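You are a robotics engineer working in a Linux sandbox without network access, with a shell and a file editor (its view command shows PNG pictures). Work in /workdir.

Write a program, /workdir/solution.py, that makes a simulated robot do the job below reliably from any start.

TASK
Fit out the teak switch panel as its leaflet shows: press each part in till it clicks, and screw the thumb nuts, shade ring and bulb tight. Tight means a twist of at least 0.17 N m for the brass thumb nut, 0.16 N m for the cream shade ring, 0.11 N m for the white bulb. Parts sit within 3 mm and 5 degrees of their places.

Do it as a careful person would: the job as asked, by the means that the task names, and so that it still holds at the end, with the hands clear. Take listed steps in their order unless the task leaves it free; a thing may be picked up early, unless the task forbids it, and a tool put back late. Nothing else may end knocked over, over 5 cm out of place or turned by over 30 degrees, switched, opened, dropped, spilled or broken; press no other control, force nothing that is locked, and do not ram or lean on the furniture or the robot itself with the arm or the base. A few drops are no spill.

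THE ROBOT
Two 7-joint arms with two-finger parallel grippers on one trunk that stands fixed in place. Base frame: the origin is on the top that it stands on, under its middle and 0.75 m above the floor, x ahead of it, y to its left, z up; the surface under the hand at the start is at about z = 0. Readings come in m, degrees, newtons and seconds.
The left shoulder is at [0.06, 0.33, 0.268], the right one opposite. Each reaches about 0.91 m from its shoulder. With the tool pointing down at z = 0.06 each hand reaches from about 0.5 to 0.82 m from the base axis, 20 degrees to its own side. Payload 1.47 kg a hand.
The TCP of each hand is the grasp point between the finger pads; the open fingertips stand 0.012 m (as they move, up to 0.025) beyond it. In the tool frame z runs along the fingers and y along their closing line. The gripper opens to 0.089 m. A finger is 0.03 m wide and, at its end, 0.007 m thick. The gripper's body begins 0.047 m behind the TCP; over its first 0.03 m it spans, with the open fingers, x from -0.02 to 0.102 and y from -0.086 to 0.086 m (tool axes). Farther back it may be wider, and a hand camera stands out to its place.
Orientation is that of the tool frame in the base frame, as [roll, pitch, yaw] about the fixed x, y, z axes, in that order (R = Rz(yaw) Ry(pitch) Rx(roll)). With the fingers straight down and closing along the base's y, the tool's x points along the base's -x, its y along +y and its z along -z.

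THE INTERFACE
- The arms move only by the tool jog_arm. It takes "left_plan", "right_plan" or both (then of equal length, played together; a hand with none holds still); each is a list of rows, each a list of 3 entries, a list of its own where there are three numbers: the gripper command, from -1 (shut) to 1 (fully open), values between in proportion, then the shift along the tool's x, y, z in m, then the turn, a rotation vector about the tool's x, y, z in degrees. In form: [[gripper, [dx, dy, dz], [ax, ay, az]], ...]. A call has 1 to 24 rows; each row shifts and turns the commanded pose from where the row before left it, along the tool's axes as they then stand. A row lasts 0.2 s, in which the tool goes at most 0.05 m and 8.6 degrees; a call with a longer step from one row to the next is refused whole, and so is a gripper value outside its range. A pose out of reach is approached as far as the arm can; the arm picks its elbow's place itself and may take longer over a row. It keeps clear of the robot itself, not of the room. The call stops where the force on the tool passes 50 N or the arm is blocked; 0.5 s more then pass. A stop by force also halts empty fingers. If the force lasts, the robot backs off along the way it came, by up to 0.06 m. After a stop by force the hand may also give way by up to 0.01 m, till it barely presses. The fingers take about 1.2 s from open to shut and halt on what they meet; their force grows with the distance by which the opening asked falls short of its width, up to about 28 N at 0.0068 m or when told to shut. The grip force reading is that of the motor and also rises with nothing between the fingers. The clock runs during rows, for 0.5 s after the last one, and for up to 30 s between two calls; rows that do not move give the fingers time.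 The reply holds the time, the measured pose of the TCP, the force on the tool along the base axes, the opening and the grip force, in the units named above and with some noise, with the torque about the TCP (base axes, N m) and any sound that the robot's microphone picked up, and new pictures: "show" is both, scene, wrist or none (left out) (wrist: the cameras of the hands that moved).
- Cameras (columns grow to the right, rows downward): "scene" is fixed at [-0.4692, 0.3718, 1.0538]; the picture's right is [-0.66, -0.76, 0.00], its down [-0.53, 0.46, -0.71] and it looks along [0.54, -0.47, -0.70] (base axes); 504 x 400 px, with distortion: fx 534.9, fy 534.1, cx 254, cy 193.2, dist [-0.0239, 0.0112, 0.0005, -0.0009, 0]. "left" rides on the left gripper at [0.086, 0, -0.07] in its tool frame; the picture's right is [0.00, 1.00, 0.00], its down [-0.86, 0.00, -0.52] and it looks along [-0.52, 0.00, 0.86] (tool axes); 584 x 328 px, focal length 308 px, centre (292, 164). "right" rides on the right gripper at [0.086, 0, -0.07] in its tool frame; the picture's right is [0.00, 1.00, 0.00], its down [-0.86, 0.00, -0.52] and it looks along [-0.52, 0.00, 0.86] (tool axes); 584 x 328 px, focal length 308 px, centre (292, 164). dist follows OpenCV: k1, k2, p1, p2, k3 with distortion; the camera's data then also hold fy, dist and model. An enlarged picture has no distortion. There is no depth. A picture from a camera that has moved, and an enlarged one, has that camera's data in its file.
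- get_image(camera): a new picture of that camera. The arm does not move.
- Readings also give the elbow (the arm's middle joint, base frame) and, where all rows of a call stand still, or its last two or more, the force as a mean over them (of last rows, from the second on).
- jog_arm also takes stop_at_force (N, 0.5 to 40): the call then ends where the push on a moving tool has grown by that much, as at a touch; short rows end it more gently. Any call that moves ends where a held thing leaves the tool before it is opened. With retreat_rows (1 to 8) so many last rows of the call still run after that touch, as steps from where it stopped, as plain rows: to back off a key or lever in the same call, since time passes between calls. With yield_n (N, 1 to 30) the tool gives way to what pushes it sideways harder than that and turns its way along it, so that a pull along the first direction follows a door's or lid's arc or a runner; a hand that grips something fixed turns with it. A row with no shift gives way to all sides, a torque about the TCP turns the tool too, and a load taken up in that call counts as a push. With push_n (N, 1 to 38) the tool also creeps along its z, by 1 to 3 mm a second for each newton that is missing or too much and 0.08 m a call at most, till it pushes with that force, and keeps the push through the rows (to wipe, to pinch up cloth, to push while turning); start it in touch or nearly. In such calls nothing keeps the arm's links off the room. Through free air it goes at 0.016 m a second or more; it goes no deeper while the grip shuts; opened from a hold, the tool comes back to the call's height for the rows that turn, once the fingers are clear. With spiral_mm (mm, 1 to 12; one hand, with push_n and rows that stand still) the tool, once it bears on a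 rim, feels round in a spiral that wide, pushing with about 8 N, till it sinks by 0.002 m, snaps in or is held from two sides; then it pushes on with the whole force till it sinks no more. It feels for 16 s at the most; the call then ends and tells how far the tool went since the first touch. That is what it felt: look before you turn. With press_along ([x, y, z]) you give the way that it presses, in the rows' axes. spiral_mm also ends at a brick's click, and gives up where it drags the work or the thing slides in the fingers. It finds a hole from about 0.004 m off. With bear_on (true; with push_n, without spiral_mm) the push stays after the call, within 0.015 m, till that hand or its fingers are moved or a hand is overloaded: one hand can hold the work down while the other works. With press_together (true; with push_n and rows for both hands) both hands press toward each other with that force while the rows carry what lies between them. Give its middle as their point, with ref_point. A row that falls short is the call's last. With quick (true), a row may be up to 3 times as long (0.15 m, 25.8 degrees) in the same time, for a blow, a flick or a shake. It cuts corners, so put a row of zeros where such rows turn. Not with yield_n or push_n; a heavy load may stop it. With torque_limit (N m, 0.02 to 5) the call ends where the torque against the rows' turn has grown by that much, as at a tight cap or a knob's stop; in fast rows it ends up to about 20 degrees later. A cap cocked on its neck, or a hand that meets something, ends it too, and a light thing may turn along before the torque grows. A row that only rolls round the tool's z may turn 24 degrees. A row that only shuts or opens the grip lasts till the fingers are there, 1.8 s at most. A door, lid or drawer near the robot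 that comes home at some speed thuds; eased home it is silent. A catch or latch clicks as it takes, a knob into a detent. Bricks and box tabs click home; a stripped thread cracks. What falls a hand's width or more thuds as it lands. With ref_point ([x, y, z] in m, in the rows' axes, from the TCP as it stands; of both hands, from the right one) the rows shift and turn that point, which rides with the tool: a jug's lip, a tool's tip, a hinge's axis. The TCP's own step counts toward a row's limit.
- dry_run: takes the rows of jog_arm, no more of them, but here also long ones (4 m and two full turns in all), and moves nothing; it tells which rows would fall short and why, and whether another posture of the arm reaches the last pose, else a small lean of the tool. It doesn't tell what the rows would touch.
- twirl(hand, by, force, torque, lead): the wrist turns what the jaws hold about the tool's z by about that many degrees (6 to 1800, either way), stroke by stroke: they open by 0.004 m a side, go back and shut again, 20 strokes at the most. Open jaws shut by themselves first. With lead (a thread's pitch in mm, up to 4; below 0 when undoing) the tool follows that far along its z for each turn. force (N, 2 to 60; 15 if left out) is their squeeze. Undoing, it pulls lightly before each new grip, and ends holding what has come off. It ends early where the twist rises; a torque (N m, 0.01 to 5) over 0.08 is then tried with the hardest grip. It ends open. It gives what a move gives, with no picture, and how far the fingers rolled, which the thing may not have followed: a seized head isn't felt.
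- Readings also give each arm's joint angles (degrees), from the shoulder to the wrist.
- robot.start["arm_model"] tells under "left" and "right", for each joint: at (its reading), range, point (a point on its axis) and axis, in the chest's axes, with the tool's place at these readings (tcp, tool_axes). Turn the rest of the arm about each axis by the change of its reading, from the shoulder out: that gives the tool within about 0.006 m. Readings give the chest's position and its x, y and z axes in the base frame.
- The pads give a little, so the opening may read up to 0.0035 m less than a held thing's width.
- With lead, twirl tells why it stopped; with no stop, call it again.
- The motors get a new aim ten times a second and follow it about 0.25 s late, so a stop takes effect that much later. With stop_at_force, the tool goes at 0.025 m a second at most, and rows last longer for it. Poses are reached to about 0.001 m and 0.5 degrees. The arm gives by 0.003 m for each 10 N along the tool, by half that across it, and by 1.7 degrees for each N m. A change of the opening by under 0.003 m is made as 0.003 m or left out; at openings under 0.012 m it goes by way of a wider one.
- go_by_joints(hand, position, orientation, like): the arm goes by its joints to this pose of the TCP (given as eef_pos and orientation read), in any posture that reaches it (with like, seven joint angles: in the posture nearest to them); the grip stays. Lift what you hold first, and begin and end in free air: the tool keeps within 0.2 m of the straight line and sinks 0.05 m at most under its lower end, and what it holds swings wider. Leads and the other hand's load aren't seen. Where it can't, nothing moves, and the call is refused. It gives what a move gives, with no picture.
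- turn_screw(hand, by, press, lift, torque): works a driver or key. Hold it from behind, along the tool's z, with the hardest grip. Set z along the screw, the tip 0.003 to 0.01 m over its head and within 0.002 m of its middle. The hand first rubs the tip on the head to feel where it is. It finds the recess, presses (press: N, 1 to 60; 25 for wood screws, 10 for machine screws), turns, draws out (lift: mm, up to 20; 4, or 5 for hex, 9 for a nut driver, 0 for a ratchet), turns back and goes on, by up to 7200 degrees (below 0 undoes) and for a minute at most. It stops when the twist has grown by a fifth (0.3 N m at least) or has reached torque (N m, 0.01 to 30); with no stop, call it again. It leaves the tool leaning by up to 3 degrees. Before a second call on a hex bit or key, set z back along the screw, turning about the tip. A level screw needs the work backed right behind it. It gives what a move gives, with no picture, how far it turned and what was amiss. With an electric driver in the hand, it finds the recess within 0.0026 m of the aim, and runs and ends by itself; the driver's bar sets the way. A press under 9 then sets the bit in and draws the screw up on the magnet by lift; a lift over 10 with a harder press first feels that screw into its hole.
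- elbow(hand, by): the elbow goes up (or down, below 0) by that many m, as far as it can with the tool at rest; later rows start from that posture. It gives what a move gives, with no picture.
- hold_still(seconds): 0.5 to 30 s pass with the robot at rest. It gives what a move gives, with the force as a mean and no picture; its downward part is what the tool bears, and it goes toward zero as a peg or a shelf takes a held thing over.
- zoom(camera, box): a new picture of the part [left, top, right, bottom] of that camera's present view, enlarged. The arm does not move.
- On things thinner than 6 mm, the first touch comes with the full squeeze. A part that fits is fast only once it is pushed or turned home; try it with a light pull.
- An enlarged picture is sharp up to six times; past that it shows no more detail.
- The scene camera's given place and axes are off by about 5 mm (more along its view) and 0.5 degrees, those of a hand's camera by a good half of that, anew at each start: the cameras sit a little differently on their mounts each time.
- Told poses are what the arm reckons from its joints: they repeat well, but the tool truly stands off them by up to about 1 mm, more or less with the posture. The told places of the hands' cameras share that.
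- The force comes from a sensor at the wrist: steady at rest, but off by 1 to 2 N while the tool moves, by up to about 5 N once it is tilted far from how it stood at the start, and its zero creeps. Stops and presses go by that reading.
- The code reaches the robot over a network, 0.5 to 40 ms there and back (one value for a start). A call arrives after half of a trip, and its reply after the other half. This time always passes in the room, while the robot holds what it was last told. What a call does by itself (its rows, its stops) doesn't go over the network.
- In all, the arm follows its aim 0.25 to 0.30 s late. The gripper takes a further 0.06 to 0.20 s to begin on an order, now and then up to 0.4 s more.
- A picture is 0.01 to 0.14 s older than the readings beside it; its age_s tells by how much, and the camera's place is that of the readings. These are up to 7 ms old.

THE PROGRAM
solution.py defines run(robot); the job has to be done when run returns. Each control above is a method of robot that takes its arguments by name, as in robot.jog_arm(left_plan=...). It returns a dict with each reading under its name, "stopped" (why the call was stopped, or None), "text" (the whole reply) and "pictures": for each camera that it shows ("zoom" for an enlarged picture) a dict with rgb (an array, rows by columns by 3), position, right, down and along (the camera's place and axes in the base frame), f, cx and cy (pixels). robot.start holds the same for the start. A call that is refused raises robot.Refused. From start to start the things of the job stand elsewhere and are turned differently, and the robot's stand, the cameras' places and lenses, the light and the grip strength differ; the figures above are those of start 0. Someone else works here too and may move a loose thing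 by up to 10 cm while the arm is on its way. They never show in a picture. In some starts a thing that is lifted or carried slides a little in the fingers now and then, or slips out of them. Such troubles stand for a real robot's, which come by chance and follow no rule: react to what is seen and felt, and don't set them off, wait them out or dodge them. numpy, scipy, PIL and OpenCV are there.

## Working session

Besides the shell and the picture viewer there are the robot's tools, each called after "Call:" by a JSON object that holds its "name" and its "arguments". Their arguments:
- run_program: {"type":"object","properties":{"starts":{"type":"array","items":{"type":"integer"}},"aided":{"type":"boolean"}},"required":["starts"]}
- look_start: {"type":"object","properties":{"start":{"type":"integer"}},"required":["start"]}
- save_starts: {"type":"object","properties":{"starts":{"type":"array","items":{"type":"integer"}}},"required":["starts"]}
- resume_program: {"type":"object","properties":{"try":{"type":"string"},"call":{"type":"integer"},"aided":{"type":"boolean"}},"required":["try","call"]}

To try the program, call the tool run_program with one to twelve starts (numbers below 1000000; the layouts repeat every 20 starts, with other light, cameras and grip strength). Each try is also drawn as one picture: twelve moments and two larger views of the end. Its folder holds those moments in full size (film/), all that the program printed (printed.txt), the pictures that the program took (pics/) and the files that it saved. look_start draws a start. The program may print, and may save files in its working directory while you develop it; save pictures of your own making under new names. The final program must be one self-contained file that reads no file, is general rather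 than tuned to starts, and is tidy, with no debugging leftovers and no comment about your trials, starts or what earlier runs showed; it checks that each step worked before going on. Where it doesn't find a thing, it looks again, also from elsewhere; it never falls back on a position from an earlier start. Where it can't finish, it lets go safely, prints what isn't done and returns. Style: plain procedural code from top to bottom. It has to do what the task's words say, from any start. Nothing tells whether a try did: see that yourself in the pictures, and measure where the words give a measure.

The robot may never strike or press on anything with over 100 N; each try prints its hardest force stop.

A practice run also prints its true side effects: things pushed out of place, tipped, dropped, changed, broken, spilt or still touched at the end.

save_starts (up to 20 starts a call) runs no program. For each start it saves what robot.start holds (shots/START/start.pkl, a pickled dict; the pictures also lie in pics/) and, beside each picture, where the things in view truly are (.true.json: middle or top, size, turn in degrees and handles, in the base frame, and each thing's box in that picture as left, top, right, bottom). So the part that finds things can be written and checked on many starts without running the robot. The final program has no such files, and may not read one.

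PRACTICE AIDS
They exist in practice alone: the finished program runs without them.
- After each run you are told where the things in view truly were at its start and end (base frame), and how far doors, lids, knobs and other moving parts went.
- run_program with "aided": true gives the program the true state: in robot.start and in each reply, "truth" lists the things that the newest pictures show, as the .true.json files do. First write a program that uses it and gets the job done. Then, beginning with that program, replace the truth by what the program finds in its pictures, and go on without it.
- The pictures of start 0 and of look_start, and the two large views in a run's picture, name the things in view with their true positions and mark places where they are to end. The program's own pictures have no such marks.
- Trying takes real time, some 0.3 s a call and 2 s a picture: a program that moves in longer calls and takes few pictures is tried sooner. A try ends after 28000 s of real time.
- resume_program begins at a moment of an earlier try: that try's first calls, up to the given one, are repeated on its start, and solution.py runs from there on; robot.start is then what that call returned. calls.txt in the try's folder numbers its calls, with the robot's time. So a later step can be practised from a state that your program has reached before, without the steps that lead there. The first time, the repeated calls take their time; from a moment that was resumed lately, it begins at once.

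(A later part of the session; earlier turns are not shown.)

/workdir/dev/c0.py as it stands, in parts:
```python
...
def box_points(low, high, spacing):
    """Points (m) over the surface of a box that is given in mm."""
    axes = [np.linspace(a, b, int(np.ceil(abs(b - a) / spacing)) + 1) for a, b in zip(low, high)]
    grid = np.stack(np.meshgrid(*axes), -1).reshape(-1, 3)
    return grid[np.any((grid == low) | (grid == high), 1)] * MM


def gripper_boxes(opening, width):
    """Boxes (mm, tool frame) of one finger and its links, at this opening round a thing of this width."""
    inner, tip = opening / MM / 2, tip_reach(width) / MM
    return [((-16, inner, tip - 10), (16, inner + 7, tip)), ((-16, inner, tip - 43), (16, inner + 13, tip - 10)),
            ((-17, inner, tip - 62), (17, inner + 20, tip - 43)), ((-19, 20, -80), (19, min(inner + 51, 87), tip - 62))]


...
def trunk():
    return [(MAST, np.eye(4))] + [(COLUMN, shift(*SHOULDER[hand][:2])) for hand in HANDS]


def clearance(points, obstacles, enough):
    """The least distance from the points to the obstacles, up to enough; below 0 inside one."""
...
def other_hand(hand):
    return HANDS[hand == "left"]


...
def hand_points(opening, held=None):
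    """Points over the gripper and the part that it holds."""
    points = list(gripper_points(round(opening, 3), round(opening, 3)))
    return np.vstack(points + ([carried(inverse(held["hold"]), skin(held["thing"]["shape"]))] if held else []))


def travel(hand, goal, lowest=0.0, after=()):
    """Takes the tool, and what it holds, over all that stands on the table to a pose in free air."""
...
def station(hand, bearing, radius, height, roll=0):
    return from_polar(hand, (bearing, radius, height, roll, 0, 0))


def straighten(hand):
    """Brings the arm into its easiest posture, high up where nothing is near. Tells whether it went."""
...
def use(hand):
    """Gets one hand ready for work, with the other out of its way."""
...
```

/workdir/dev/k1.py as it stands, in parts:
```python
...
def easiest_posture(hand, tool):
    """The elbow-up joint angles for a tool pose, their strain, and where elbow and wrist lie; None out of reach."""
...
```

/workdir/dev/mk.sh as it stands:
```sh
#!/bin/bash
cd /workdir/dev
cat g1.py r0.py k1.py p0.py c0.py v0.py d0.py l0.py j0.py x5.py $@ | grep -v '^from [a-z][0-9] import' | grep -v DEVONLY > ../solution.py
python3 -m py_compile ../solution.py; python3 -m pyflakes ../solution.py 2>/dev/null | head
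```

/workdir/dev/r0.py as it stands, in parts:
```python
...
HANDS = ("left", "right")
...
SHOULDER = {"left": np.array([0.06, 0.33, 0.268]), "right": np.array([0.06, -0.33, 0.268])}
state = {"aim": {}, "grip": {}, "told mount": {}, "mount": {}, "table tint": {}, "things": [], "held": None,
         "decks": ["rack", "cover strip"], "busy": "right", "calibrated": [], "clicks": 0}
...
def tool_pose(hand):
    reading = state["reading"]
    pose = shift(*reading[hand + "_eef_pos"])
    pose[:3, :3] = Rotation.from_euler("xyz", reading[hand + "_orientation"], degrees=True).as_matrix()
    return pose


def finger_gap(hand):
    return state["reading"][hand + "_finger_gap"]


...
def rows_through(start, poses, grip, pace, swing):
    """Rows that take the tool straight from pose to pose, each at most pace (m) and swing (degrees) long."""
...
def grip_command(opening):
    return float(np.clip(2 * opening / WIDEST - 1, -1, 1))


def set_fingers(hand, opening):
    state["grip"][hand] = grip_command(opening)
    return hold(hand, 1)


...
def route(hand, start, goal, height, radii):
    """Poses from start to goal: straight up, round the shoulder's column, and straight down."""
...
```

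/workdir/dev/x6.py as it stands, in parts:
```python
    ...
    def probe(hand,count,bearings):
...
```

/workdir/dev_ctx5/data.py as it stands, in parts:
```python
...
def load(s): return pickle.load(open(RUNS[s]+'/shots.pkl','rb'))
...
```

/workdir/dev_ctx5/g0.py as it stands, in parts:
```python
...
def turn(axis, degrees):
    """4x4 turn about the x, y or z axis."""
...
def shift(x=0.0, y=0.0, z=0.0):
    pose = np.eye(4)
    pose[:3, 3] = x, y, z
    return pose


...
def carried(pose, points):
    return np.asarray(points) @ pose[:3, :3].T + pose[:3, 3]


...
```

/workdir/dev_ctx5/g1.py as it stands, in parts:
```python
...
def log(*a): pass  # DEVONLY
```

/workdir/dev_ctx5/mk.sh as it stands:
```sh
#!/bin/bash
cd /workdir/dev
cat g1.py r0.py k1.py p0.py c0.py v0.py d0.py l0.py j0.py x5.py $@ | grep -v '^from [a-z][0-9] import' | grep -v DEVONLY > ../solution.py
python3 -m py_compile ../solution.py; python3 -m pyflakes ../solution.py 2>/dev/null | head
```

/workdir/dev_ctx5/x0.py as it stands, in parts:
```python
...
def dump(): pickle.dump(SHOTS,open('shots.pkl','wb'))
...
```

```bash
cd /workdir/dev; cat l0.py; cut -c1-330 ../runs/027_start10/log.txt | head -30
```

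```text
from d0 import *

# ---------------------------------------------------------------- looking round

PICTURE = [0, 0, 584, 328]
STRAIGHT_DOWN = -31
SURVEY = {"left": (0.04, 0.27, 0.50), "right": (-0.17, -0.40, -0.62, -0.84)}


def snap(hand):
    """A view from a hand's camera. It is taken as an enlargement, which has no distortion."""
    hold(hand, 1)
    state["aim"][hand] = tool_pose(hand)
    reply = state["robot"].zoom(camera=hand, box=PICTURE)
    view = make_view(reply["pictures"]["zoom"], hand, tool_pose(hand), finger_gap(hand))
    keep_shot(reply, view)  # DEV
    return view


def aimed(hand, place, distance, bearing, tilt, aside=0):
    """The tool's pose at which the hand's camera sees a place from that far, so many degrees off its middle."""
    tool = turn("z", bearing) @ turn("y", tilt) @ turn("x", 180)
    return shift(*(place - carried(tool @ state["mount"][hand] @ turn("y", aside), [0, 0, distance]))) @ tool


def look_poses(place, distance, hands):
    """Poses from which a hand has a free view down on a place, best first."""
    obstacles = surroundings()
    patch = place + np.vstack([circle(35, 0)[::4], [[0, 0, 0]]])
    tall = [(shape, pose) for shape, pose in obstacles if shape["high"][2] > 0.2]

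    def hindrance(option):
        if clearance(carried(option["tool"], np.vstack(gripper_points(WIDEST, WIDEST))), obstacles, 0.02) < 0.015:
            return np.inf
        eye = (option["tool"] @ state["mount"][option["hand"]])[:3, 3]
        hidden = np.any([hidden_by(shape, pose, eye, patch, 0) for shape, pose in tall], 0)
        return 8 * hidden.mean() + crowding(option["hand"], option["tool"], gripper_points(WIDEST, WIDEST), obstacles)

    options = []
    for hand, bearing, tilt, aside, more in itertools.product(hands, range(0, 360, 20), (0, 15, 31, -15, -27), (0, -22, 22),
                                                              (0, 0.05)):
        tool = aimed(hand, place, distance + more, bearing, STRAIGHT_DOWN + tilt, aside)
        options.append({"hand": hand, "tool": tool, "cost": (tilt / 20) ** 2 + (aside / 15) ** 2 + 30 * more
                        + 1.2 * (hand != state["busy"]) + apart(tool, state["aim"][hand])[1] / 300})
    return cheapest_first(options, lambda option: strain_at(option["hand"], option["tool"]), hindrance)


def view_from(hand, tool, lowest=0.0):
    """Takes a hand to a pose and gives its view from there; None if it can't get there."""
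    if not state["held"]:
        state["grip"][hand] = 1.0
    try:
        use(hand)
        travel(hand, tool, lowest)
    except Setback as trouble:
        log("NO VIEW", trouble)  # DEV
        return None
    if not state["held"] and finger_gap(hand) < WIDEST - 0.003:
        set_fingers(hand, WIDEST)
    return snap(hand)


def view_of(place, distance):
    hands = [state["held"]["hand"]] if state["held"] else HANDS
    for option in itertools.islice(look_poses(place, distance, hands), 0, 12, 2):
        view = view_from(option["hand"], option["tool"])
        if view:
            return view
    raise Setback("no hand can look there")


def survey_views():
    """Views straight down on all of the table."""
    views = []
    for hand, stops in SURVEY.items():
        for y in stops:
            views.append(view_from(hand, aimed(hand, np.array([0.31, y, 0]), 0.4, -90, STRAIGHT_DOWN), 0.23))
    return [view for view in views if view]


def fit_mount(hand, views):
    """Finds how a hand's camera really sits, from views of the board from several sides. Tells whether they agree."""
    board, told = the("board"), state["told mount"][hand]
    posed = free_pose(BOARD, board["pose"], (8, 8, 0, 0, 0, 1.5))

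    def mount(amounts):
        return told @ step_pose(amounts[:6] * np.repeat([0.003, np.radians(0.3)], 3))

    def arrange(amounts):
        return [view["camera"] @ inverse(view["tool"] @ mount(amounts)) @ posed(amounts[6:]) for view in views]

    amounts, share, _ = fit_edges([(BOARD, view, view["robot"]) for view in views], arrange, 9,
                                  (9, 8, 7, 6, 5, 4, 3, 2, 1.5, 1.5, 1, 1))
    log("MOUNT", hand, len(views), amounts.round(2), round(share, 2))  # DEV
    if share < 0.35:
        return False
    state["mount"][hand], board["pose"] = mount(amounts), posed(amounts[6:])
    return True


def calibrate(hand, overviews):
    """Looks at the board from several sides, so that this hand's camera can guide parts into it."""
    board = the("board")["pose"]
    along = np.clip(carried(inverse(board), SHOULDER[hand])[0], -0.09, 0.09)
    tools = []
    for option in look_poses(carried(board, [along, 0, BOARD_TOP * MM]), 0.21, [hand]):
        if option["cost"] > 7 or len(tools) == 4:
            break
        if all(apart(option["tool"], other)[1] > 65 for other in tools):
            tools.append(option["tool"])
    if len(tools) < 3:
        return
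    views = [view_from(hand, tool, 0.18) for tool in sorted(tools, key=lambda tool: polar(hand, tool)[3])]
    views = [view for view in views if view]
    if len(views) >= 3 and fit_mount(hand, views + [view for view in overviews if view["hand"] == hand]):
        state["calibrated"].append(hand)
        for view in overviews:
            view["camera"] = view["tool"] @ state["mount"][view["hand"]]


def explained(views):
    """The table's cells that known things hide in any of the views."""
    return np.any([from_above(view, sum(silhouette(view, *item) for item in surroundings())) for view in views], 0)


def take_stock(views, zone):
    """Replaces what is known of the loose things in a zone of the table by what these views show."""
    def inside(thing):
        return zone[footprint(thing)].mean() > 0.5 if footprint(thing).any() else False

    bare = seen_as("table", views)
    forget([thing for thing in loose_parts() if inside(thing)])
    doubtful = [thing for thing in state["things"] if thing["kind"] == "clutter" and inside(thing)]
    forget(doubtful)
    find_parts(views, zone)
    clear = bare | grown(explained(views), 2)
    state["things"] += [thing for thing in doubtful if clear[footprint(thing)].mean() < 0.6]
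    state["bare"] |= bare


def mark_clutter(views):
    """Adds what is neither table nor a known thing as a thing to keep clear of; a wide one may also be tall."""
    seen = np.any([from_above(view, view["open"]) for view in views], 0)
    unknown = seen & state["top"] & ~state["bare"] & ~grown(explained(views), 3)
    for places in patches(grown(grown(unknown, -1), 1), 0.00012):
        height = 0.16 if len(places) * CELL ** 2 > 0.002 else 0.03
        state["things"].append(clutter(np.vstack([places, places + height * UP]), "clutter"))


def survey():
    """Finds the table's edge, the stands, the board and all that lies about, and calibrates the cameras."""
    views = survey_views()
    if not views:
        raise Setback("the table can't be looked at")
    state["bare"] = seen_as("table", views)
    state["top"] = table_top(state["bare"])
    stands = find_stands(seen_as("white", views) & ~state["bare"] & state["top"])
    board = find_flat("board", views)
    if not board:
        raise Setback("the board isn't to be seen")
    state["things"] = [dict(board, seat=np.eye(4))] + stands
    for hand in HANDS[::-1]:
        calibrate(hand, views)
    if not state["calibrated"]:
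        raise Setback("no camera could be calibrated")
    state["things"] += [thing for thing in (find_flat("rack", views), find_flat("cover strip", views)) if thing]
    take_stock(views, work_zone())
    mark_clutter(views)


def work_zone():
    return state["top"] & (np.abs(CELLS[..., 1] - the("board")["pose"][1, 3]) < 0.66)


def look_at(place, distance=0.22):
    """Takes a fresh look at what lies round a place. Returns the view."""
    view = view_of(place, distance)
    for thing in state["things"]:
        if thing["kind"] in ("rack", "cover strip") and "seat" not in thing and shows(view, thing, 20):
            seen = rated(thing["kind"], thing["pose"], [view], [~view["open"]], (6, 4, 3, 2, 1.5, 1))
            thing.update(seen if seen["sure"] > 0.3 else {"sure": 0.0})
    take_stock([view], near_cells(place, 0.42 * distance) & grown(from_above(view, view["open"]), -3) & state["top"]
               | near_cells(place, 0.04))
    return view


def fit_board(view, reaches):
    """Follows the board, with what sits on it, to where a view shows it. Returns the share of their edges seen."""
    fixed = [thing for thing in state["things"] if "seat" in thing]
    posed = free_pose(BOARD, fixed[0]["pose"], (5, 5, 0, 0, 0, 1))
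    hiding = view["robot"] + [(thing["shape"], thing["pose"]) for thing in fixed + loose_parts()]
    if state["held"]:
        hiding.append((dict(state["held"]["thing"]["shape"], halo=MM), view["tool"] @ inverse(state["held"]["hold"])))
    amounts, share, _ = fit_edges([(thing["shape"], view, hiding) for thing in fixed],
                                  lambda amounts: [posed(amounts) @ thing["seat"] for thing in fixed], 3, reaches)
    log("BOARD", (amounts * [5, 5, 1]).round(2), round(share, 2))  # DEV
    if share > 0.3:
        move_board(posed(amounts))
    return share


def move_board(pose):
    for thing in state["things"]:
        if "seat" in thing:
            thing["pose"] = pose @ thing["seat"]


def fit_held(view):
    """Finds how the held part really sits between the fingers. Returns the share of its edges seen."""
    held = state["held"]
    shape, pose = held["thing"]["shape"], view["tool"] @ inverse(held["hold"])
    spread = (3, 0.7, 1.5, 2 if held["thing"]["kind"] == "bulb" else 0, 2.5, 0)
    fits = []
    for along, deeper, pitch in [(0, 0, 0), *itertools.product((0, -5, 5), (0, 5), (0, -12, 12, -24, 24))]:
        slid = view["tool"] @ shift(along * MM, 0, deeper * MM + 0.01) @ turn("y", pitch) @ shift(z=-0.01)
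        fits.append(fit_shape(shape, slid @ inverse(held["hold"]), [view], spread, axes=view["tool"],
                              reaches=(6, 5, 4, 3, 2, 1.5, 1, 1)))
        if fits[0][1] > 0.5:
            break
    best, share, _ = max(fits, key=lambda fit: fit[1] - 15 * apart(fit[0], pose)[0] - apart(fit[0], pose)[1] / 300)
    step = pose_step(inverse(view["tool"]) @ best @ shift(*shape["middle"]) @ inverse(inverse(view["tool"]) @ pose @ shift(*shape["middle"])))  # DEV
    log("HELD", held["thing"]["kind"], (carried(inverse(view["tool"]) @ best, shape["middle"]) - carried(inverse(held["hold"]), shape["middle"])).round(5) * 1000, np.degrees(step[3:]).round(1), round(share, 2), len(fits))  # DEV
    held["hold"] = inverse(best) @ view["tool"]
    return share
[-0.0411, 0.0931, 0.4168] {'joints': array([ 81.745,  28.892, -11.505, 102.119,  14.885,  39.039, 153.   ]), 'strain': 0.5102269656471603, 'elbow': array([0.097, 0.147, 0.5  ]), 'wrist': array([ 0.21 , -0.143,  0.337])}
  t356 elb l 245.5 -259.7 108.6 | -179.5 12.0 91.5 F 0.0 -0.2 -0.4 T -0.01 0.01 0.01 g 0.046 21.8 q -65 -42 127 99 49 50 133 {'by': 0.05}  
[0.007, 0.113, 0.465]
  t357 elb l 246.0 -260.0 109.1 | -179.6 11.8 91.7 F 0.5 -0.1 -0.3 T 0.00 0.06 -0.01 g 0.046 21.6 q -103 -29 174 102 10 39 156 {'by': 0.05}  
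[0.1079, 0.1499, 0.4999]
  t358 elb l 245.6 -259.9 108.6 | -179.6 11.8 91.7 F 0.4 -0.2 -0.2 T 0.01 0.05 -0.01 g 0.046 21.5 q -103 -29 174 102 10 39 156 {'by': 0.1}  ['left hand out of reach, approached as far as the arm can: row 1']
[0.1079, 0.1499, 0.4999]
2.1654741764068604
  t359 jog l 245.1 -260.5 199.9 | -179.6 11.7 91.6 F 0.6 -0.9 -0.3 T 0.10 0.08 -0.02 g 0.046 21.3 q -89 -24 157 96 16 52 153   ['left hand out of reach, approached as far as the arm can: row 3 (row 3: the arm would meet the other arm; short by 0.008 m and 0.0 degrees)']
SETTLE 0.0087 0.1
  t360 jog l 245.4 -260.5 200.1 | -179.6 11.7 91.7 F 0.4 -0.1 -0.4 T -0.01 0.06 -0.01 g 0.046 21.8 q -89 -24 157 96 16 52 153   
  t361 jog l 245.5 -260.3 201.1 | -179.6 11.7 91.7 F 0.3 -0.3 -0.4 T 0.02 0.04 -0.01 g 0.046 21.4 q -89 -24 157 96 16 52 153   ['left hand out of reach, approached as far as the arm can: row 1 (row 1: the arm would meet the other arm; short by 0.007 m and 0.0 degrees)']
SETTLE 0.0075 0.1
  t361 jog l 245.5 -260.4 201.1 | -179.6 11.7 91.7 F 0.3 -0.2 -0.5 T 0.00 0.05 -0.01 g 0.046 21.4 q -89 -24 157 96 16 52 153   
  t362 jog l 245.5 -260.4 201.1 | -179.6 11.7 91.7 F 0.2 -0.3 -0.5 T 0.02 0.04 -0.01 g 0.046 21.8 q -89 -24 157 96 16 52 153   ['left hand out of reach, approached as far as the arm can: row 1 (row 1: the arm would meet the other arm; short by 0.007 m and 0.0 degrees)']
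REFUSED it found no way there; nothing moved
left 120 38.93708944320679
REFUSED it found no way there; nothing moved
REFUSED it found no way there; nothing moved
  t369 go_ r 197.3 -705.5 299.7 | 180.0 -0.2 -70.2 F -0.2 0.4 -0.3 T -0.06 -0.04 -0.01 g 0.0887 0.1 q -67 -16 -2 121 -1 74 1   
REFUSED it found no way there; nothing moved
right 200 75.60854721069336
```

```bash
cd /workdir/dev; cat d0.py
```

```text
from v0 import *

# ---------------------------------------------------------------- finding things

PAD = 170
COARSE_HEIGHT = 0.38


def coloured(view, colour):
    if colour not in view:
        view[colour] = (cv2.inRange(view["tints"], *COLOURS[colour]) > 0) & view["open"]
    return view[colour]


def coarse_maps(view, colour):
    """Nine maps (0 to 100, with a blank rim) at the scale of a picture from COARSE_HEIGHT: how clear an edge is across
    each of eight directions, and where the colour lies. Returns them with the factor by which the view was shrunk."""
    factor = min(1.0, view["camera"][2, 3] * 308 / view["f"] / COARSE_HEIGHT)

    def shrunk(layer):
        return cv2.resize(layer.astype(np.float32), None, fx=factor, fy=factor, interpolation=cv2.INTER_AREA)

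    def rimmed(layer):
        return np.pad(100 * cv2.GaussianBlur(np.where(shrunk(view["open"]) > 0.9, layer, 0.3), (0, 0), 1), PAD,
                      constant_values=30).astype(np.int16)

    if "edges" not in view:
        dx, dy = (cv2.Sobel(shrunk(view["tones"]), cv2.CV_32F, *order) / 8 for order in ((1, 0), (0, 1)))
        slopes = [np.sum((dx * np.cos(a) + dy * np.sin(a)) ** 2, 2) for a in np.arange(8) * np.pi / 8]
        view["edges"] = [rimmed(slopes[k] / (slopes[k] + 2 * slopes[k - 4] + 36)) for k in range(8)]
    if ("coarse", colour) not in view:
        view["coarse", colour] = rimmed(shrunk(coloured(view, colour)))
    return view["edges"] + [view["coarse", colour]], factor


def slide_shape(kind, pose, view, span):
    """Slides a shape by up to span pixels to where edges and colour match best. Returns the match and the pose."""
    shape = kind["shape"]
    maps, factor = coarse_maps(view, kind["colour"])
    middle = carried(pose, shape["middle"])
    size = shape["radius"] * scale_at(view, middle)
    points, directions = seen_edges(shape, pose, view, spacing=max(3 / factor, size / 8))
    if len(points) < 8:
        return 0.0, pose
    pixels, across = edge_pixels(view, pose, points[:200], directions[:200])
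    ways = np.round(np.arctan2(across[:, 1], across[:, 0]) / (np.pi / 8)).astype(int) % 8
    inner = pixels[::3] + 0.15 * (pixels_of(view, middle) - pixels[::3])
    spots = np.round((np.vstack([pixels, inner]) + 0.5) * factor - 0.5).astype(int) + PAD
    span = int(span * factor)
    stride = 1 + span // 40
    total = sum(maps[way][v - span:v + span + 1:stride, u - span:u + span + 1:stride]
                for way, (u, v) in zip([*ways, *[8] * len(inner)], spots))
    row, column = np.unravel_index(total.argmax(), total.shape)
    place = places_of(view, pixels_of(view, middle) + (np.array([column, row]) * stride - span) / factor, middle[2])
    return total.max() / len(spots) / 100, shift(*(place - middle)) @ pose


def scale_at(view, place):
    """Pixels to a metre at this place."""
    return view["f"] / max(carried(inverse(view["camera"]), place)[2], 0.01)


def shows(view, thing, margin=0):
    pixel = pixels_of(view, middle_of(thing))
    return in_picture(view, pixel, margin) and view["open"][int(pixel[1]), int(pixel[0])]


def covered(view, things, margin):
    """Which pixels show the robot or these things; of a thing to stand on, only its holes and what rises from it."""
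    mask = np.zeros(view["open"].shape, np.uint8)
    for thing in things:
        shape = thing["shape"]
        if thing["kind"] in state["decks"]:
            holes = {"bodies": [{"points": outline} for outline in shape["marks"]]}
            mask |= grown(silhouette(view, shape, thing["pose"]), 6) & coloured(view, KINDS[thing["kind"]]["colour"])
            mask |= grown(silhouette(view, holes, thing["pose"]), 2) & coloured(view, "dark")
            shape = {"bodies": shape["bodies"][1:]}
        mask |= silhouette(view, shape, thing["pose"])
    return grown(mask, margin) | ~view["open"]


def likeness(thing, views, taken):
    """How well a thing's colour fills its outline in the views and stays within it (0 to 1)."""
    kind = KINDS[thing["kind"]]
    counts = np.zeros(6)
    for view, hidden in zip(views, taken):
        outline = silhouette(view, thing["shape"], thing["pose"])
        left, top, width, height = cv2.boundingRect(outline)
        box = np.s_[max(top - 6, 0):top + height + 6, max(left - 6, 0):left + width + 6]
        outline, free, own = outline[box], ~hidden[box], coloured(view, kind["colour"])[box]
        inner, rim = grown(outline, -1) & free, grown(outline, 5) & ~grown(outline, 1) & free
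        counts += [np.count_nonzero(mask) for mask in (inner, inner & own, rim, rim & own,
                   inner & coloured(view, "blue")[box], inner & ~own & coloured(view, "table")[box])]
    inner, filled, rim, spilt, blue, bare = counts
    dotted = thing["kind"] == "fuse carrier" and thing["pose"][2, 2] > 0.9
    dots = 1 if (blue > 0.015 * inner) == dotted else 0.6
    solid = kind.get("solid", 0.8)
    gaps = 1 - min(1, 2.5 * bare / (inner + 1)) * (solid > 0.65)
    return min(1, filled / (inner + 1) / solid) * (1 - spilt / (rim + 1)) * gaps * dots


def deck_under(place):
    """The height of what there is to stand on at this place."""
    heights = [0.0]
    for thing in state["things"]:
        if thing["kind"] in state["decks"]:
            if np.all(np.abs(carried(inverse(thing["pose"]), place)[:2]) < thing["shape"]["high"][:2]):
                heights.append(thing["pose"][2, 3] + KINDS[thing["kind"]]["deck"] * MM)
    return max(heights)


def guesses_at(name, view, pixel, span):
    """The best matching poses of a kind of thing near a pixel, a few for each way it can lie."""
    shape = KINDS[name]["shape"]
    found = []
    for rest, headings in RESTS[name]:
        height = carried(rest, shape["middle"])[2]
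        deck = 0 if "deck" in KINDS[name] else deck_under(places_of(view, pixel, height + 0.01))
        spot = shift(*places_of(view, pixel, height + deck)[:2], deck)
        slid = sorted((slide_shape(KINDS[name], spot @ turn("z", angle) @ rest, view, span) for angle in headings),
                      key=lambda guess: -guess[0])
        found += slid[:2 if found else 4]
    best = max(match for match, _ in found)
    return [pose for match, pose in found if match > max(0.25, 0.75 * best)]


def rated(name, pose, views, taken, reaches=(3, 2, 1.5, 1)):
    """A thing of this kind fitted to the views from this pose on, with how sure that is."""
    kind = KINDS[name]
    thing = {"kind": name, "shape": kind["shape"], "pose": pose}
    thing["pose"], share, _ = fit_shape(kind["shape"], pose, views, (6, 6, 0, 0, 0, 8), reaches=reaches)
    thing["share"] = share  # DEV
    usual = abs(pose[2, 2] - RESTS[name][0][0][2, 2]) < 0.3 and abs(pose[2, 0]) < 0.5
    thing["sure"] = share * likeness(thing, views, taken) * (1 if usual else 0.85)
    return thing


def blurred(mask, pixels):
    size = 2 * int(1.2 * pixels) + 1
    return cv2.blur(cv2.blur(mask.astype(np.float32), (size, size)), (size, size))


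def summit(heights):
    """The pixel with the greatest value, and that value."""
    _, most, _, pixel = cv2.minMaxLoc(heights)
    return np.array(pixel, float), most


def disc(view, pixel, radius):
    return cv2.circle(np.zeros(view["open"].shape, np.uint8), (int(pixel[0]), int(pixel[1])), int(radius), 1, -1) > 0


def find_flat(name, views):
    """The board, the rack or the strip, from views that look straight down; None if it isn't there."""
    kind = KINDS[name]
    found = []
    for view in views:
        own = [other for other in views if other["hand"] == view["hand"]]
        radius = kind["shape"]["radius"] * view["f"] / view["camera"][2, 3]
        mass = blurred(coloured(view, kind["colour"]), 0.45 * radius)
        for _ in range(2):
            pixel, most = summit(mass)
            mass[disc(view, pixel, 1.2 * radius)] = 0
            pixel = np.clip(pixel, view["centre"] - [150, 20], view["centre"] + [150, 20])
            for pose in guesses_at(name, view, pixel, 150)[:2] if most > 0.3 * kind["solid"] else []:
                found.append(rated(name, pose, own, [~other["open"] for other in own]))
    best = max(found, key=lambda thing: thing["sure"], default=None)
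    return best if best and best["sure"] > 0.35 else None


def identify(pixel, views, taken):
    """What part lies round a pixel of the first view, with the other likely guesses; None if it is like no part."""
    view = views[0]
    scale = scale_at(view, places_of(view, pixel, 0.02))
    guesses = []
    for name in PARTS:
        kind = KINDS[name]
        radius = kind["shape"]["radius"] * scale
        mass = blurred(coloured(view, kind["colour"]) & ~taken[0], 0.45 * radius)
        peak, most = summit(mass * disc(view, pixel, 0.8 * radius))
        for pose in guesses_at(name, view, peak, int(0.9 * radius)) if most > 0.3 * kind.get("solid", 1) else []:
            guess = rated(name, pose, views, taken)
            if silhouette(view, kind["shape"], guess["pose"])[disc(view, pixel, 3)].any():
                guesses.append(guess)
    guesses.sort(key=lambda guess: -guess["sure"])
    if not guesses or guesses[0]["sure"] < 0.25:
        return None
    return dict(guesses[0], guesses=[guess for guess in guesses if guess["sure"] > 0.6 * guesses[0]["sure"]])


def find_parts(views, zone):
    """Adds to the known things the parts that these views from above show in a zone of the table's cells."""
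    taken = [covered(view, state["things"], 3) for view in views]
    left, merits = [], []
    for view, hidden in zip(views, taken):
        rows, columns = np.indices(hidden.shape)
        places = places_of(view, np.dstack([columns, rows]), 0.0)
        cells = (places[..., 1::-1] - CELLS[0, 0, 1::-1]) / CELL
        inside = cv2.remap(zone.astype(np.uint8), cells.astype(np.float32), None, cv2.INTER_NEAREST) > 0
        left.append(np.any([coloured(view, KINDS[name]["colour"]) for name in PARTS], 0) & inside & ~hidden)
        room = cv2.distanceTransform(np.pad(view["open"], 1).astype(np.uint8), cv2.DIST_L2, 3)[1:-1, 1:-1]
        steep = view["camera"][2, 3] / np.linalg.norm(places - view["camera"][:3, 3], axis=2)
        merits.append((np.minimum(room + 10, 45) * steep).astype(np.float32))
    for _ in range(120):
        masses = [blurred(mask, 0.005 * view["f"] / view["camera"][2, 3]) for view, mask in zip(views, left)]
        peaks = [summit(np.where(mass > 0.5, mass * merit, 0)) for mass, merit in zip(masses, merits)]
        first = int(np.argmax([most for _, most in peaks]))
        pixel, most = peaks[first]
        if most == 0:
            break
        place = places_of(views[first], pixel, 0.015)
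        own = [first] + [k for k, view in enumerate(views) if k != first and view["hand"] == views[first]["hand"]
                         and in_picture(view, pixels_of(view, place))]
        thing = identify(pixel, [views[k] for k in own], [taken[k] for k in own])
        log("SPOT", place, thing and (thing["kind"], round(thing["sure"], 2)))  # DEV
        if thing and all(np.linalg.norm(middle_of(thing) - middle_of(other)) > 0.017 for other in loose_parts()):
            state["things"].append(thing)
        for k, view in enumerate(views):
            left[k] &= ~disc(view, pixels_of(view, place), 0.012 * scale_at(view, place))
            if thing:
                outline = silhouette(view, thing["shape"], thing["pose"])
                left[k] &= ~grown(outline, 4)
                taken[k] |= grown(outline, 1)


# ---------------------------------------------------------------- a map of the table

CELL = 0.003
CELLS = np.stack(np.meshgrid(np.arange(-0.03, 0.66, CELL), np.arange(-1.1, 0.8, CELL), [0.0], indexing="ij"), -1)[:, :, 0]


def from_above(view, mask):
    """A mask of a view, laid on the cells of the table's plane."""
    return cv2.remap(mask.astype(np.uint8), pixels_of(view, CELLS).astype(np.float32), None, cv2.INTER_NEAREST) > 0


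def seen_as(colour, views):
    return np.any([from_above(view, coloured(view, colour)) for view in views], 0)


def patches(mask, least):
    """The cell places of each connected patch of at least that area (m2)."""
    _, labels = cv2.connectedComponents(mask.astype(np.uint8))
    return [CELLS[labels == k] for k in np.flatnonzero(np.bincount(labels.ravel()) * CELL ** 2 > least) if k > 0]


def clutter(points, name):
    return {"kind": name, "shape": make_shape([points]), "pose": np.eye(4)}


def table_top(bare):
    """The cells that belong to the table: it ends to the right where no more wood is seen."""
    wooden = np.convolve(bare.mean(0) > 0.2, np.ones(25), "same") > 24.5
    return np.broadcast_to(np.arange(len(wooden)) >= wooden.argmax() - 12, bare.shape)


def find_stands(sheets):
    """The leaflets on their sloping stands: wide white patches that rise from the far side of the table."""
    stands = []
    for places in patches(grown(grown(sheets & (CELLS[..., 0] > 0.35), 2), -2), 0.006):
        rows, counts = np.unique(places[:, 0], return_counts=True)
        front = rows[np.argmax(counts > 0.5 * np.percentile(counts, 70))] - CELL
        low, high = places[places[:, 0] > front + 0.12, 1].min(initial=9), places[places[:, 0] > front + 0.12, 1].max(initial=-9)
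        if high - low > 0.03:
            stands.append(clutter(np.array([[front + x, y, z] for y in (low, high)
                                            for x, z in ((0, 0), (0, 0.01), (0.145, 0.26), (0.25, 0))]), "stand"))
    return stands


def footprint(thing):
    """The table's cells under a thing."""
    corners = (carried(thing["pose"], thing["shape"]["points"])[:, 1::-1] - CELLS[0, 0, 1::-1]) / CELL
    return cv2.fillConvexPoly(np.zeros(CELLS.shape[:2], np.uint8), cv2.convexHull(corners.round().astype(np.int32)), 1) > 0


def near_cells(place, radius):
    return np.linalg.norm(CELLS[..., :2] - place[:2], axis=2) < radius


def free_spots(thing, towards):
    """Places on bare table, well apart, where a part could be set down, each with a cost."""
    free = state["bare"] & state["top"] & (CELLS[..., 0] > 0.1) & (CELLS[..., 0] < 0.56)
    free = grown(grown(free, 1), -1)
    for other in state["things"]:
        free &= ~footprint(other) if other is not thing else True
    room = cv2.distanceTransform(np.pad(free, 1).astype(np.uint8), cv2.DIST_L2, 3)[1:-1, 1:-1] * CELL
    room -= thing["shape"]["radius"]
    awkward = np.min([np.abs(np.linalg.norm(CELLS[..., :2] - SHOULDER[hand][:2], axis=2) - 0.36) for hand in HANDS], 0)
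    cost = 3 * np.exp(-room / 0.025) + (awkward / 0.15) ** 2 + 2 * np.linalg.norm(CELLS[..., :2] - towards[:2], axis=2)
    cost[room < 0.008] = np.inf
    spots = []
    while len(spots) < 12 and np.isfinite(cost.min()):
        cell = np.unravel_index(cost.argmin(), cost.shape)
        spots.append((CELLS[cell], cost[cell]))
        cost[near_cells(CELLS[cell], 0.08)] = np.inf
    return spots
```

```bash
cd /workdir/dev; cat > t13.py <<'E'
import pickle,re,collections
from c0 import *
d=pickle.load(open('../runs/027_start10/probe.pkl','rb'))
c=collections.Counter()
for h,t,op,n,text in d:
    m=re.findall(r'row (\d+): ([^;]*); short by ([\d.]+) m and ([\d.]+)',text)
    c[h,tuple((int(a)==n,b) for a,b,_,_ in m)[:2]]+=1
for k,v in c.most_common(): print(k,v)
print(d[0][4][:600]); print(d[130][4][:600])
E
python3 t13.py
```

```text
('right', ((False, 'the arm would meet the other arm'),)) 101
('right', ()) 52
('left', ()) 46
('left', ((True, "the arm would meet the robot's body"),)) 32
('right', ((True, "the arm would meet the robot's body"),)) 32
('left', ((True, 'the arm would meet the other arm'),)) 19
('left', ((False, "the arm would meet the robot's body"),)) 13
('right', ((True, 'the arm would meet the other arm'),)) 13
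('left', ((False, 'the arm would meet the other arm'),)) 8
('left', ((False, 'the arm is stretched'),)) 2
('right', ((True, 'joint 4 at its end (1 is at the shoulder)'),)) 2
left hand would fall short: row 3 (row 3: the arm would meet the robot's body; short by 0.027 m and 0.0 degrees; no clear posture reaches the last pose from here)
right hand would fall short: row 4 (row 4: the arm would meet the robot's body; short by 0.053 m and 0.0 degrees; no clear posture reaches the last pose from here; it does with the tool turned by [-5.0, 14.0, 0.0] degrees about the base axes)
```

```bash
cd /workdir/dev; cat > x6.py <<'E'
import re
def run(robot):
    state.update(robot=robot, reading=robot.start)
    for hand in HANDS:
        state["aim"][hand], state["grip"][hand] = tool_pose(hand), 1.0
    rng=np.random.default_rng(1); data=[]
    def probe(hand,count,column,bearings,high=False):
        n=0; t0=time.time()
        while n<count:
            r=rng.uniform(0.07,0.16); b=rng.uniform(*bearings); z=rng.uniform(0.02,0.07)
            lean=rng.uniform(0,56); dirn=b+rng.uniform(-110,110)
            if high: r=rng.uniform(0.1,0.26); z=rng.uniform(0.07,0.3); lean=rng.uniform(0,35); dirn=rng.uniform(0,360)
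            tool=shift(*column,z)@turn("z",b)@shift(r)@turn("z",dirn-b)@turn("y",lean)@turn("z",rng.choice([0,180])+rng.uniform(-1,1)*(8 if lean>25 and not high else 90))@turn("x",180)
            op=rng.choice([0.0,0.035,0.06])
            p=easiest_posture(hand,tool)
            if p is None or p["strain"]>5: continue
            c=clearance(carried(tool,hand_points(op)),trunk(),0.1)
            if c<-0.005 or c>(0.09 if high else 0.06): continue
            via=shift(*(turn("z",b)[:3,0]*0.1+[0,0,0.03]))@tool
            poses=route(hand,state["aim"][hand],via,0.15,(0.24,0.42))+[tool]
            rows=rows_through(state["aim"][hand],poses,grip_command(op),1.0,170)
            try: t=robot.dry_run(**{hand+"_plan":rows})["text"]
            except robot.Refused as e: continue
            data.append((hand,tool,op,len(rows),t,column,finger_gap(hand),via,state["reading"][other_hand(hand)+"_joint angles"])); n+=1
        log(hand,count,time.time()-t0)
        pickle.dump(data,open('probe.pkl','wb'))
    L,R=SHOULDER["left"][:2],SHOULDER["right"][:2]
    use("right"); travel("right",station("right",0,0.33,0.25,0)); straighten("right")
    probe("right",350,R,(-120,120))
    set_fingers("right",0.035)
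    probe("right",150,R,(-120,120))
    probe("right",200,L,(-120,0))
    probe("right",200,L,(-110,10),True)
    probe("right",150,np.zeros(2),(-90,90))
    use("left"); travel("left",station("left",-30,0.33,0.25,0)); straighten("left")
    set_fingers("left",0.035)
    probe("left",200,L,(-120,120))
    probe("left",200,R,(0,120))
    probe("left",200,R,(-10,110),True)
E
./mk.sh x6.py; head -5 ../runs/026_start6/calls.txt
```

```text
1 0.1 s dry_run
2 5.4 s jog_arm
3 9.4 s jog_arm
4 9.4 s dry_run
5 12.5 s jog_arm
```

Call:
{"name": "run_program", "arguments": {"starts": [0], "aided": true}}

```text
start 0: the program ran to its end; ended at 74 s after 1674 calls; force stops 0; side effects: none; picture: runs/028_start0/film.png
truly, at the start (base frame, m): teak board middle [0.275, -0.35, 0.034], turned -90.0 degrees; cream cover strip middle [0.428, -0.274, 0.005], turned -98.0 degrees; red indicator module middle [0.264, 0.019, 0.022], turned 26.0 degrees; white switch module middle [0.382, -0.08, 0.022], turned 74.0 degrees; white switch module middle [0.119, -0.204, 0.022], turned 97.0 degrees; brown switch module middle [0.34, -0.154, 0.022], turned -92.0 degrees; white switch module middle [0.153, -0.106, 0.022], turned 3.0 degrees; brown switch module middle [0.271, -0.145, 0.022], turned -11.0 degrees; black bell push module middle [0.356, 0.083, 0.022], turned 132.0 degrees; brass thumb nut middle [0.178, 0.121, 0.009], turned -68.0 degrees; brass thumb nut middle [0.172, -0.035, 0.009], turned 59.0 degrees; porcelain fuse carrier middle [0.541, -0.037, 0.022], turned -150.0 degrees; porcelain fuse carrier middle [0.44, 0.096, 0.022], turned -32.0 degrees; white socket module middle [0.049, -0.712, 0.015], turned 125.0 degrees; brown socket module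 middle [0.227, -0.652, 0.015], turned 60.0 degrees; black charger middle [0.316, -0.573, 0.011], turned 119.0 degrees
truly, at the end (base frame, m): teak board middle [0.275, -0.35, 0.034], turned -90.0 degrees; cream cover strip middle [0.428, -0.274, 0.005], turned -98.0 degrees; red indicator module middle [0.264, 0.019, 0.022], turned 26.0 degrees; white switch module middle [0.382, -0.08, 0.022], turned 74.0 degrees; white switch module middle [0.119, -0.204, 0.022], turned 97.0 degrees; brown switch module middle [0.34, -0.154, 0.022], turned -92.0 degrees; white switch module middle [0.153, -0.106, 0.022], turned 3.0 degrees; brown switch module middle [0.271, -0.145, 0.022], turned -11.0 degrees; black bell push module middle [0.356, 0.083, 0.022], turned 132.0 degrees; brass thumb nut middle [0.178, 0.121, 0.009], turned -68.0 degrees; brass thumb nut middle [0.172, -0.035, 0.009], turned 59.0 degrees; porcelain fuse carrier middle [0.541, -0.037, 0.022], turned -150.0 degrees; porcelain fuse carrier middle [0.44, 0.096, 0.022], turned -32.0 degrees; white socket module middle [0.049, -0.712, 0.015], turned 125.0 degrees; brown socket module middle [0.227, -0.652, 0.015], turned 60.0 degrees; black charger middle [0.316, -0.573, 0.011], turned 119.0 degrees
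```

```bash
cd /workdir/dev; cat > t13.py <<'E'
import pickle,re,collections
from c0 import *
import matplotlib; matplotlib.use('Agg'); import matplotlib.pyplot as plt
d=pickle.load(open('../runs/028_start0/probe.pkl','rb'))
groups=np.cumsum([0,350,150,200,200,150,200,200,200])
for g in range(8):
    c=collections.Counter()
    for h,t,op,n,text,col,gap,via,q in d[groups[g]:groups[g+1]]:
        m=re.findall(r'row (\d+): ([^;]*); short by ([\d.]+) m and ([\d.]+)',text)
        c[tuple((int(a)==n,b[-18:]) for a,b,_,_ in m)[:2]]+=1
    print(g,h,col,gap,dict(c))
E
python3 t13.py; cut -c1-200 ../runs/028_start0/log.txt | head -30
```

```text
  t6 jog l 304.0 654.4 308.9 | -179.9 0.2 -3.0 F 0.2 -0.1 -0.1 T 0.01 0.02 0.01 g 0.0887 0.1 q -13 -18 -35 118 -10 77 -47   
  t11 jog l -274.3 728.9 299.1 | -179.9 0.1 129.7 F 0.3 0.3 0.0 T -0.04 0.05 0.00 g 0.0887 0.1 q -69 21 -72 95 20 80 -14   
  t17 jog r 389.0 -329.3 250.4 | 179.8 -0.1 0.0 F 0.0 0.0 0.0 T 0.00 -0.01 0.00 g 0.0887 0.1 q -16 -30 14 140 7 69 -6   
  t17 jog r 389.1 -329.7 250.6 | 179.9 -0.1 -0.2 F -0.1 -0.2 0.1 T 0.03 -0.01 0.00 g 0.0887 0.0 q -16 -30 14 140 7 69 -6   
  t18 jog r 389.5 -329.6 321.0 | 179.9 -0.2 -0.2 F -0.1 -0.2 0.0 T 0.03 -0.01 0.01 g 0.0887 0.0 q -16 -30 12 129 6 80 -6   
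  t20 go_ r 359.9 -329.8 360.0 | 179.8 -0.2 -0.2 F 0.0 -0.2 -0.1 T 0.03 0.00 0.00 g 0.0887 0.1 q 0 -34 0 126 -0 88 0   
right 350 104.11709499359131
  t28 jog r 360.0 -329.7 359.6 | 179.9 -0.1 -0.2 F 0.0 -0.1 -0.1 T 0.02 0.00 0.00 g 0.0347 0.0 q -0 -34 0 126 0 88 0   
right 150 38.12605834007263
right 200 67.21027159690857
right 200 60.540441036224365
right 150 40.4535698890686
  t48 jog r -272.3 -730.7 301.2 | 179.7 0.0 -129.7 F 0.1 0.4 -0.3 T -0.06 0.02 0.00 g 0.0347 0.0 q -70 19 -70 94 18 79 -13   
  t49 jog r -273.4 -731.0 301.4 | 179.7 0.0 -129.7 F 0.3 -0.1 -0.1 T 0.00 0.05 0.00 g 0.0347 0.1 q -70 19 -70 94 18 79 -13   
SETTLE 0.0031 0.4
  t50 jog r -273.3 -731.0 301.4 | 179.7 0.0 -129.7 F 0.1 -0.2 -0.1 T 0.02 0.02 0.00 g 0.0347 0.2 q -70 19 -70 94 18 79 -13   
  t51 jog r -273.9 -728.3 299.5 | -179.8 0.0 -130.2 F -0.1 -0.3 -0.2 T 0.04 -0.01 0.00 g 0.0347 0.1 q -70 19 -70 95 18 79 -13   
  t53 go_ l 112.4 625.3 360.0 | -179.8 -0.1 80.1 F 0.0 0.4 0.0 T -0.07 0.02 0.00 g 0.0887 0.0 q -77 -34 -2 126 -1 88 1   
  t57 jog l 344.8 163.8 251.7 | -179.9 0.0 -29.8 F -0.2 -0.1 0.1 T 0.02 -0.02 0.00 g 0.0887 0.0 q -21 -40 41 138 26 75 -24   
SETTLE 0.0023 0.2
  t58 jog l 345.0 164.0 252.1 | 180.0 -0.1 -30.3 F -0.3 -0.3 -0.2 T 0.04 -0.03 0.00 g 0.0887 0.1 q -21 -40 41 138 26 75 -24   
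  t58 jog l 346.2 165.7 249.7 | 180.0 -0.1 -29.8 F -0.1 -0.4 0.2 T 0.07 -0.01 -0.01 g 0.0887 0.0 q -21 -40 41 139 26 75 -24   
  t60 jog l 346.0 165.8 319.8 | 180.0 -0.2 -29.8 F 0.2 -0.2 -0.4 T 0.04 0.04 -0.01 g 0.0887 0.1 q -22 -40 37 128 23 86 -24   
  t61 go_ l 319.8 180.4 359.6 | -180.0 -0.1 -30.3 F 0.0 0.2 -0.1 T -0.03 0.01 0.00 g 0.0887 0.2 q 30 -34 0 126 0 88 -0   
  t63 jog l 319.9 180.4 359.6 | 180.0 -0.1 -29.9 F -0.1 0.0 -0.2 T 0.00 -0.01 0.00 g 0.0353 0.0 q 29 -34 0 126 0 88 -0   
left 200 50.764705419540405
left 200 56.793638944625854
left 200 42.30396842956543Traceback (most recent call last):
  File "/workdir/dev/t13.py", line 3, in <module>
    import matplotlib; matplotlib.use('Agg'); import matplotlib.pyplot as plt
    ^^^^^^^^^^^^^^^^^
ModuleNotFoundError: No module named 'matplotlib'
```

```bash
cd /workdir/dev; sed -i '/matplotlib/d' t13.py; cat >> t13.py <<'E'
W,H=1500,1000
im=np.full((H,W,3),255,np.uint8)
def feats(t,op,col):
    bx=gripper_boxes(op,op)
    f=np.vstack([box_points(l,h,4.5) for l,h in bx[:2]]); f=np.vstack([f,f*[1,-1,1]])
    l=np.vstack([box_points(l,h,6) for l,h in bx[2:]]); l=np.vstack([l,l*[1,-1,1]])
    body=np.vstack([box_points((-27, -53, -80), (27, 53, -45), 8), box_points((-55, -45, -130), (40, 45, -80), 8)])
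    cam=box_points((68, -16, -105), (111, 16, -68), 8); sh=box_points((-40, -40, -250), (40, 40, -130), 10)
    out=[]
    for p in (f,l,body,cam,sh):
        w=carried(t,p); r=np.linalg.norm(w[:,:2]-col,axis=1); k=r.argmin(); out.append((r[k],w[k,2]))
    return np.array(out)
for g in range(8):
    ox,oy=(g%4)*375,(g//4)*500
    cv2.rectangle(im,(ox,oy),(ox+374,oy+499),(0,0,0),1); cv2.putText(im,str(g),(ox+5,oy+20),0,0.6,(0,0,0))
    for r in range(40,160,20): cv2.line(im,(ox+int((r-30)*2.8),oy),(ox+int((r-30)*2.8),oy+499),(220,220,220)); cv2.putText(im,str(r),(ox+int((r-30)*2.8),oy+495),0,0.4,(0,0,0))
    for h,t,op,n,text,col,gap,via,q in d[groups[g]:groups[g+1]]:
        m=re.findall(r'row (\d+): ([^;]*); short by ([\d.]+) m and ([\d.]+)',text)
        if m and (int(m[0][0])!=n or 'meet' not in m[0][1]): continue
        F=feats(t,gap,col); k=F[:,0].argmin(); r,z=F[k]
        c=(0,160,0) if not m else (0,0,255) if 'body' in m[0][1] else (255,0,0)
        cv2.putText(im,'flbcs'[k],(ox+int((r*1000-30)*2.8),oy+480-int(z*1000)),0,0.4,c,1)
cv2.imwrite('/workdir/tmp/o.png',im)
E
python3 t13.py
```

```text
0 right [ 0.06 -0.33] 0.0887 {((False, "t the robot's body"),): 34, (): 197, ((True, "t the robot's body"),): 119}
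1 right [ 0.06 -0.33] 0.0347 {(): 107, ((False, "t the robot's body"),): 12, ((True, "t the robot's body"),): 29, ((True, 's at the shoulder)'),): 2}
2 right [0.06 0.33] 0.0347 {(): 106, ((False, "t the robot's body"),): 41, ((True, 'meet the other arm'),): 20, ((True, "t the robot's body"),): 31, ((False, 'e arm is stretched'),): 2}
3 right [0.06 0.33] 0.0347 {((True, 'meet the other arm'),): 61, (): 111, ((False, "t the robot's body"),): 16, ((False, 'e arm is stretched'),): 9, ((True, "t the robot's body"),): 3}
4 right [0. 0.] 0.0347 {((True, "t the robot's body"),): 12, ((False, 's at the shoulder)'),): 8, (): 92, ((False, 'meet the other arm'),): 24, ((False, "t the robot's body"),): 12, ((True, 'meet the other arm'),): 2}
5 left [0.06 0.33] 0.0353 {(): 135, ((False, "t the robot's body"),): 9, ((True, "t the robot's body"),): 55, ((True, 's at the shoulder)'),): 1}
6 left [ 0.06 -0.33] 0.0353 {(): 104, ((False, "t the robot's body"),): 44, ((True, "t the robot's body"),): 33, ((False, 'e arm is stretched'),): 5, ((True, 'meet the other arm'),): 14}
7 left [ 0.06 -0.33] 0.0353 {(): 122, ((True, 'meet the other arm'),): 39, ((True, "t the robot's body"),): 4, ((False, 'meet the other arm'),): 1, ((False, "t the robot's body"),): 24, ((False, 'e arm is stretched'),): 8, ((True, 's at the shoulder)'),): 2}
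```

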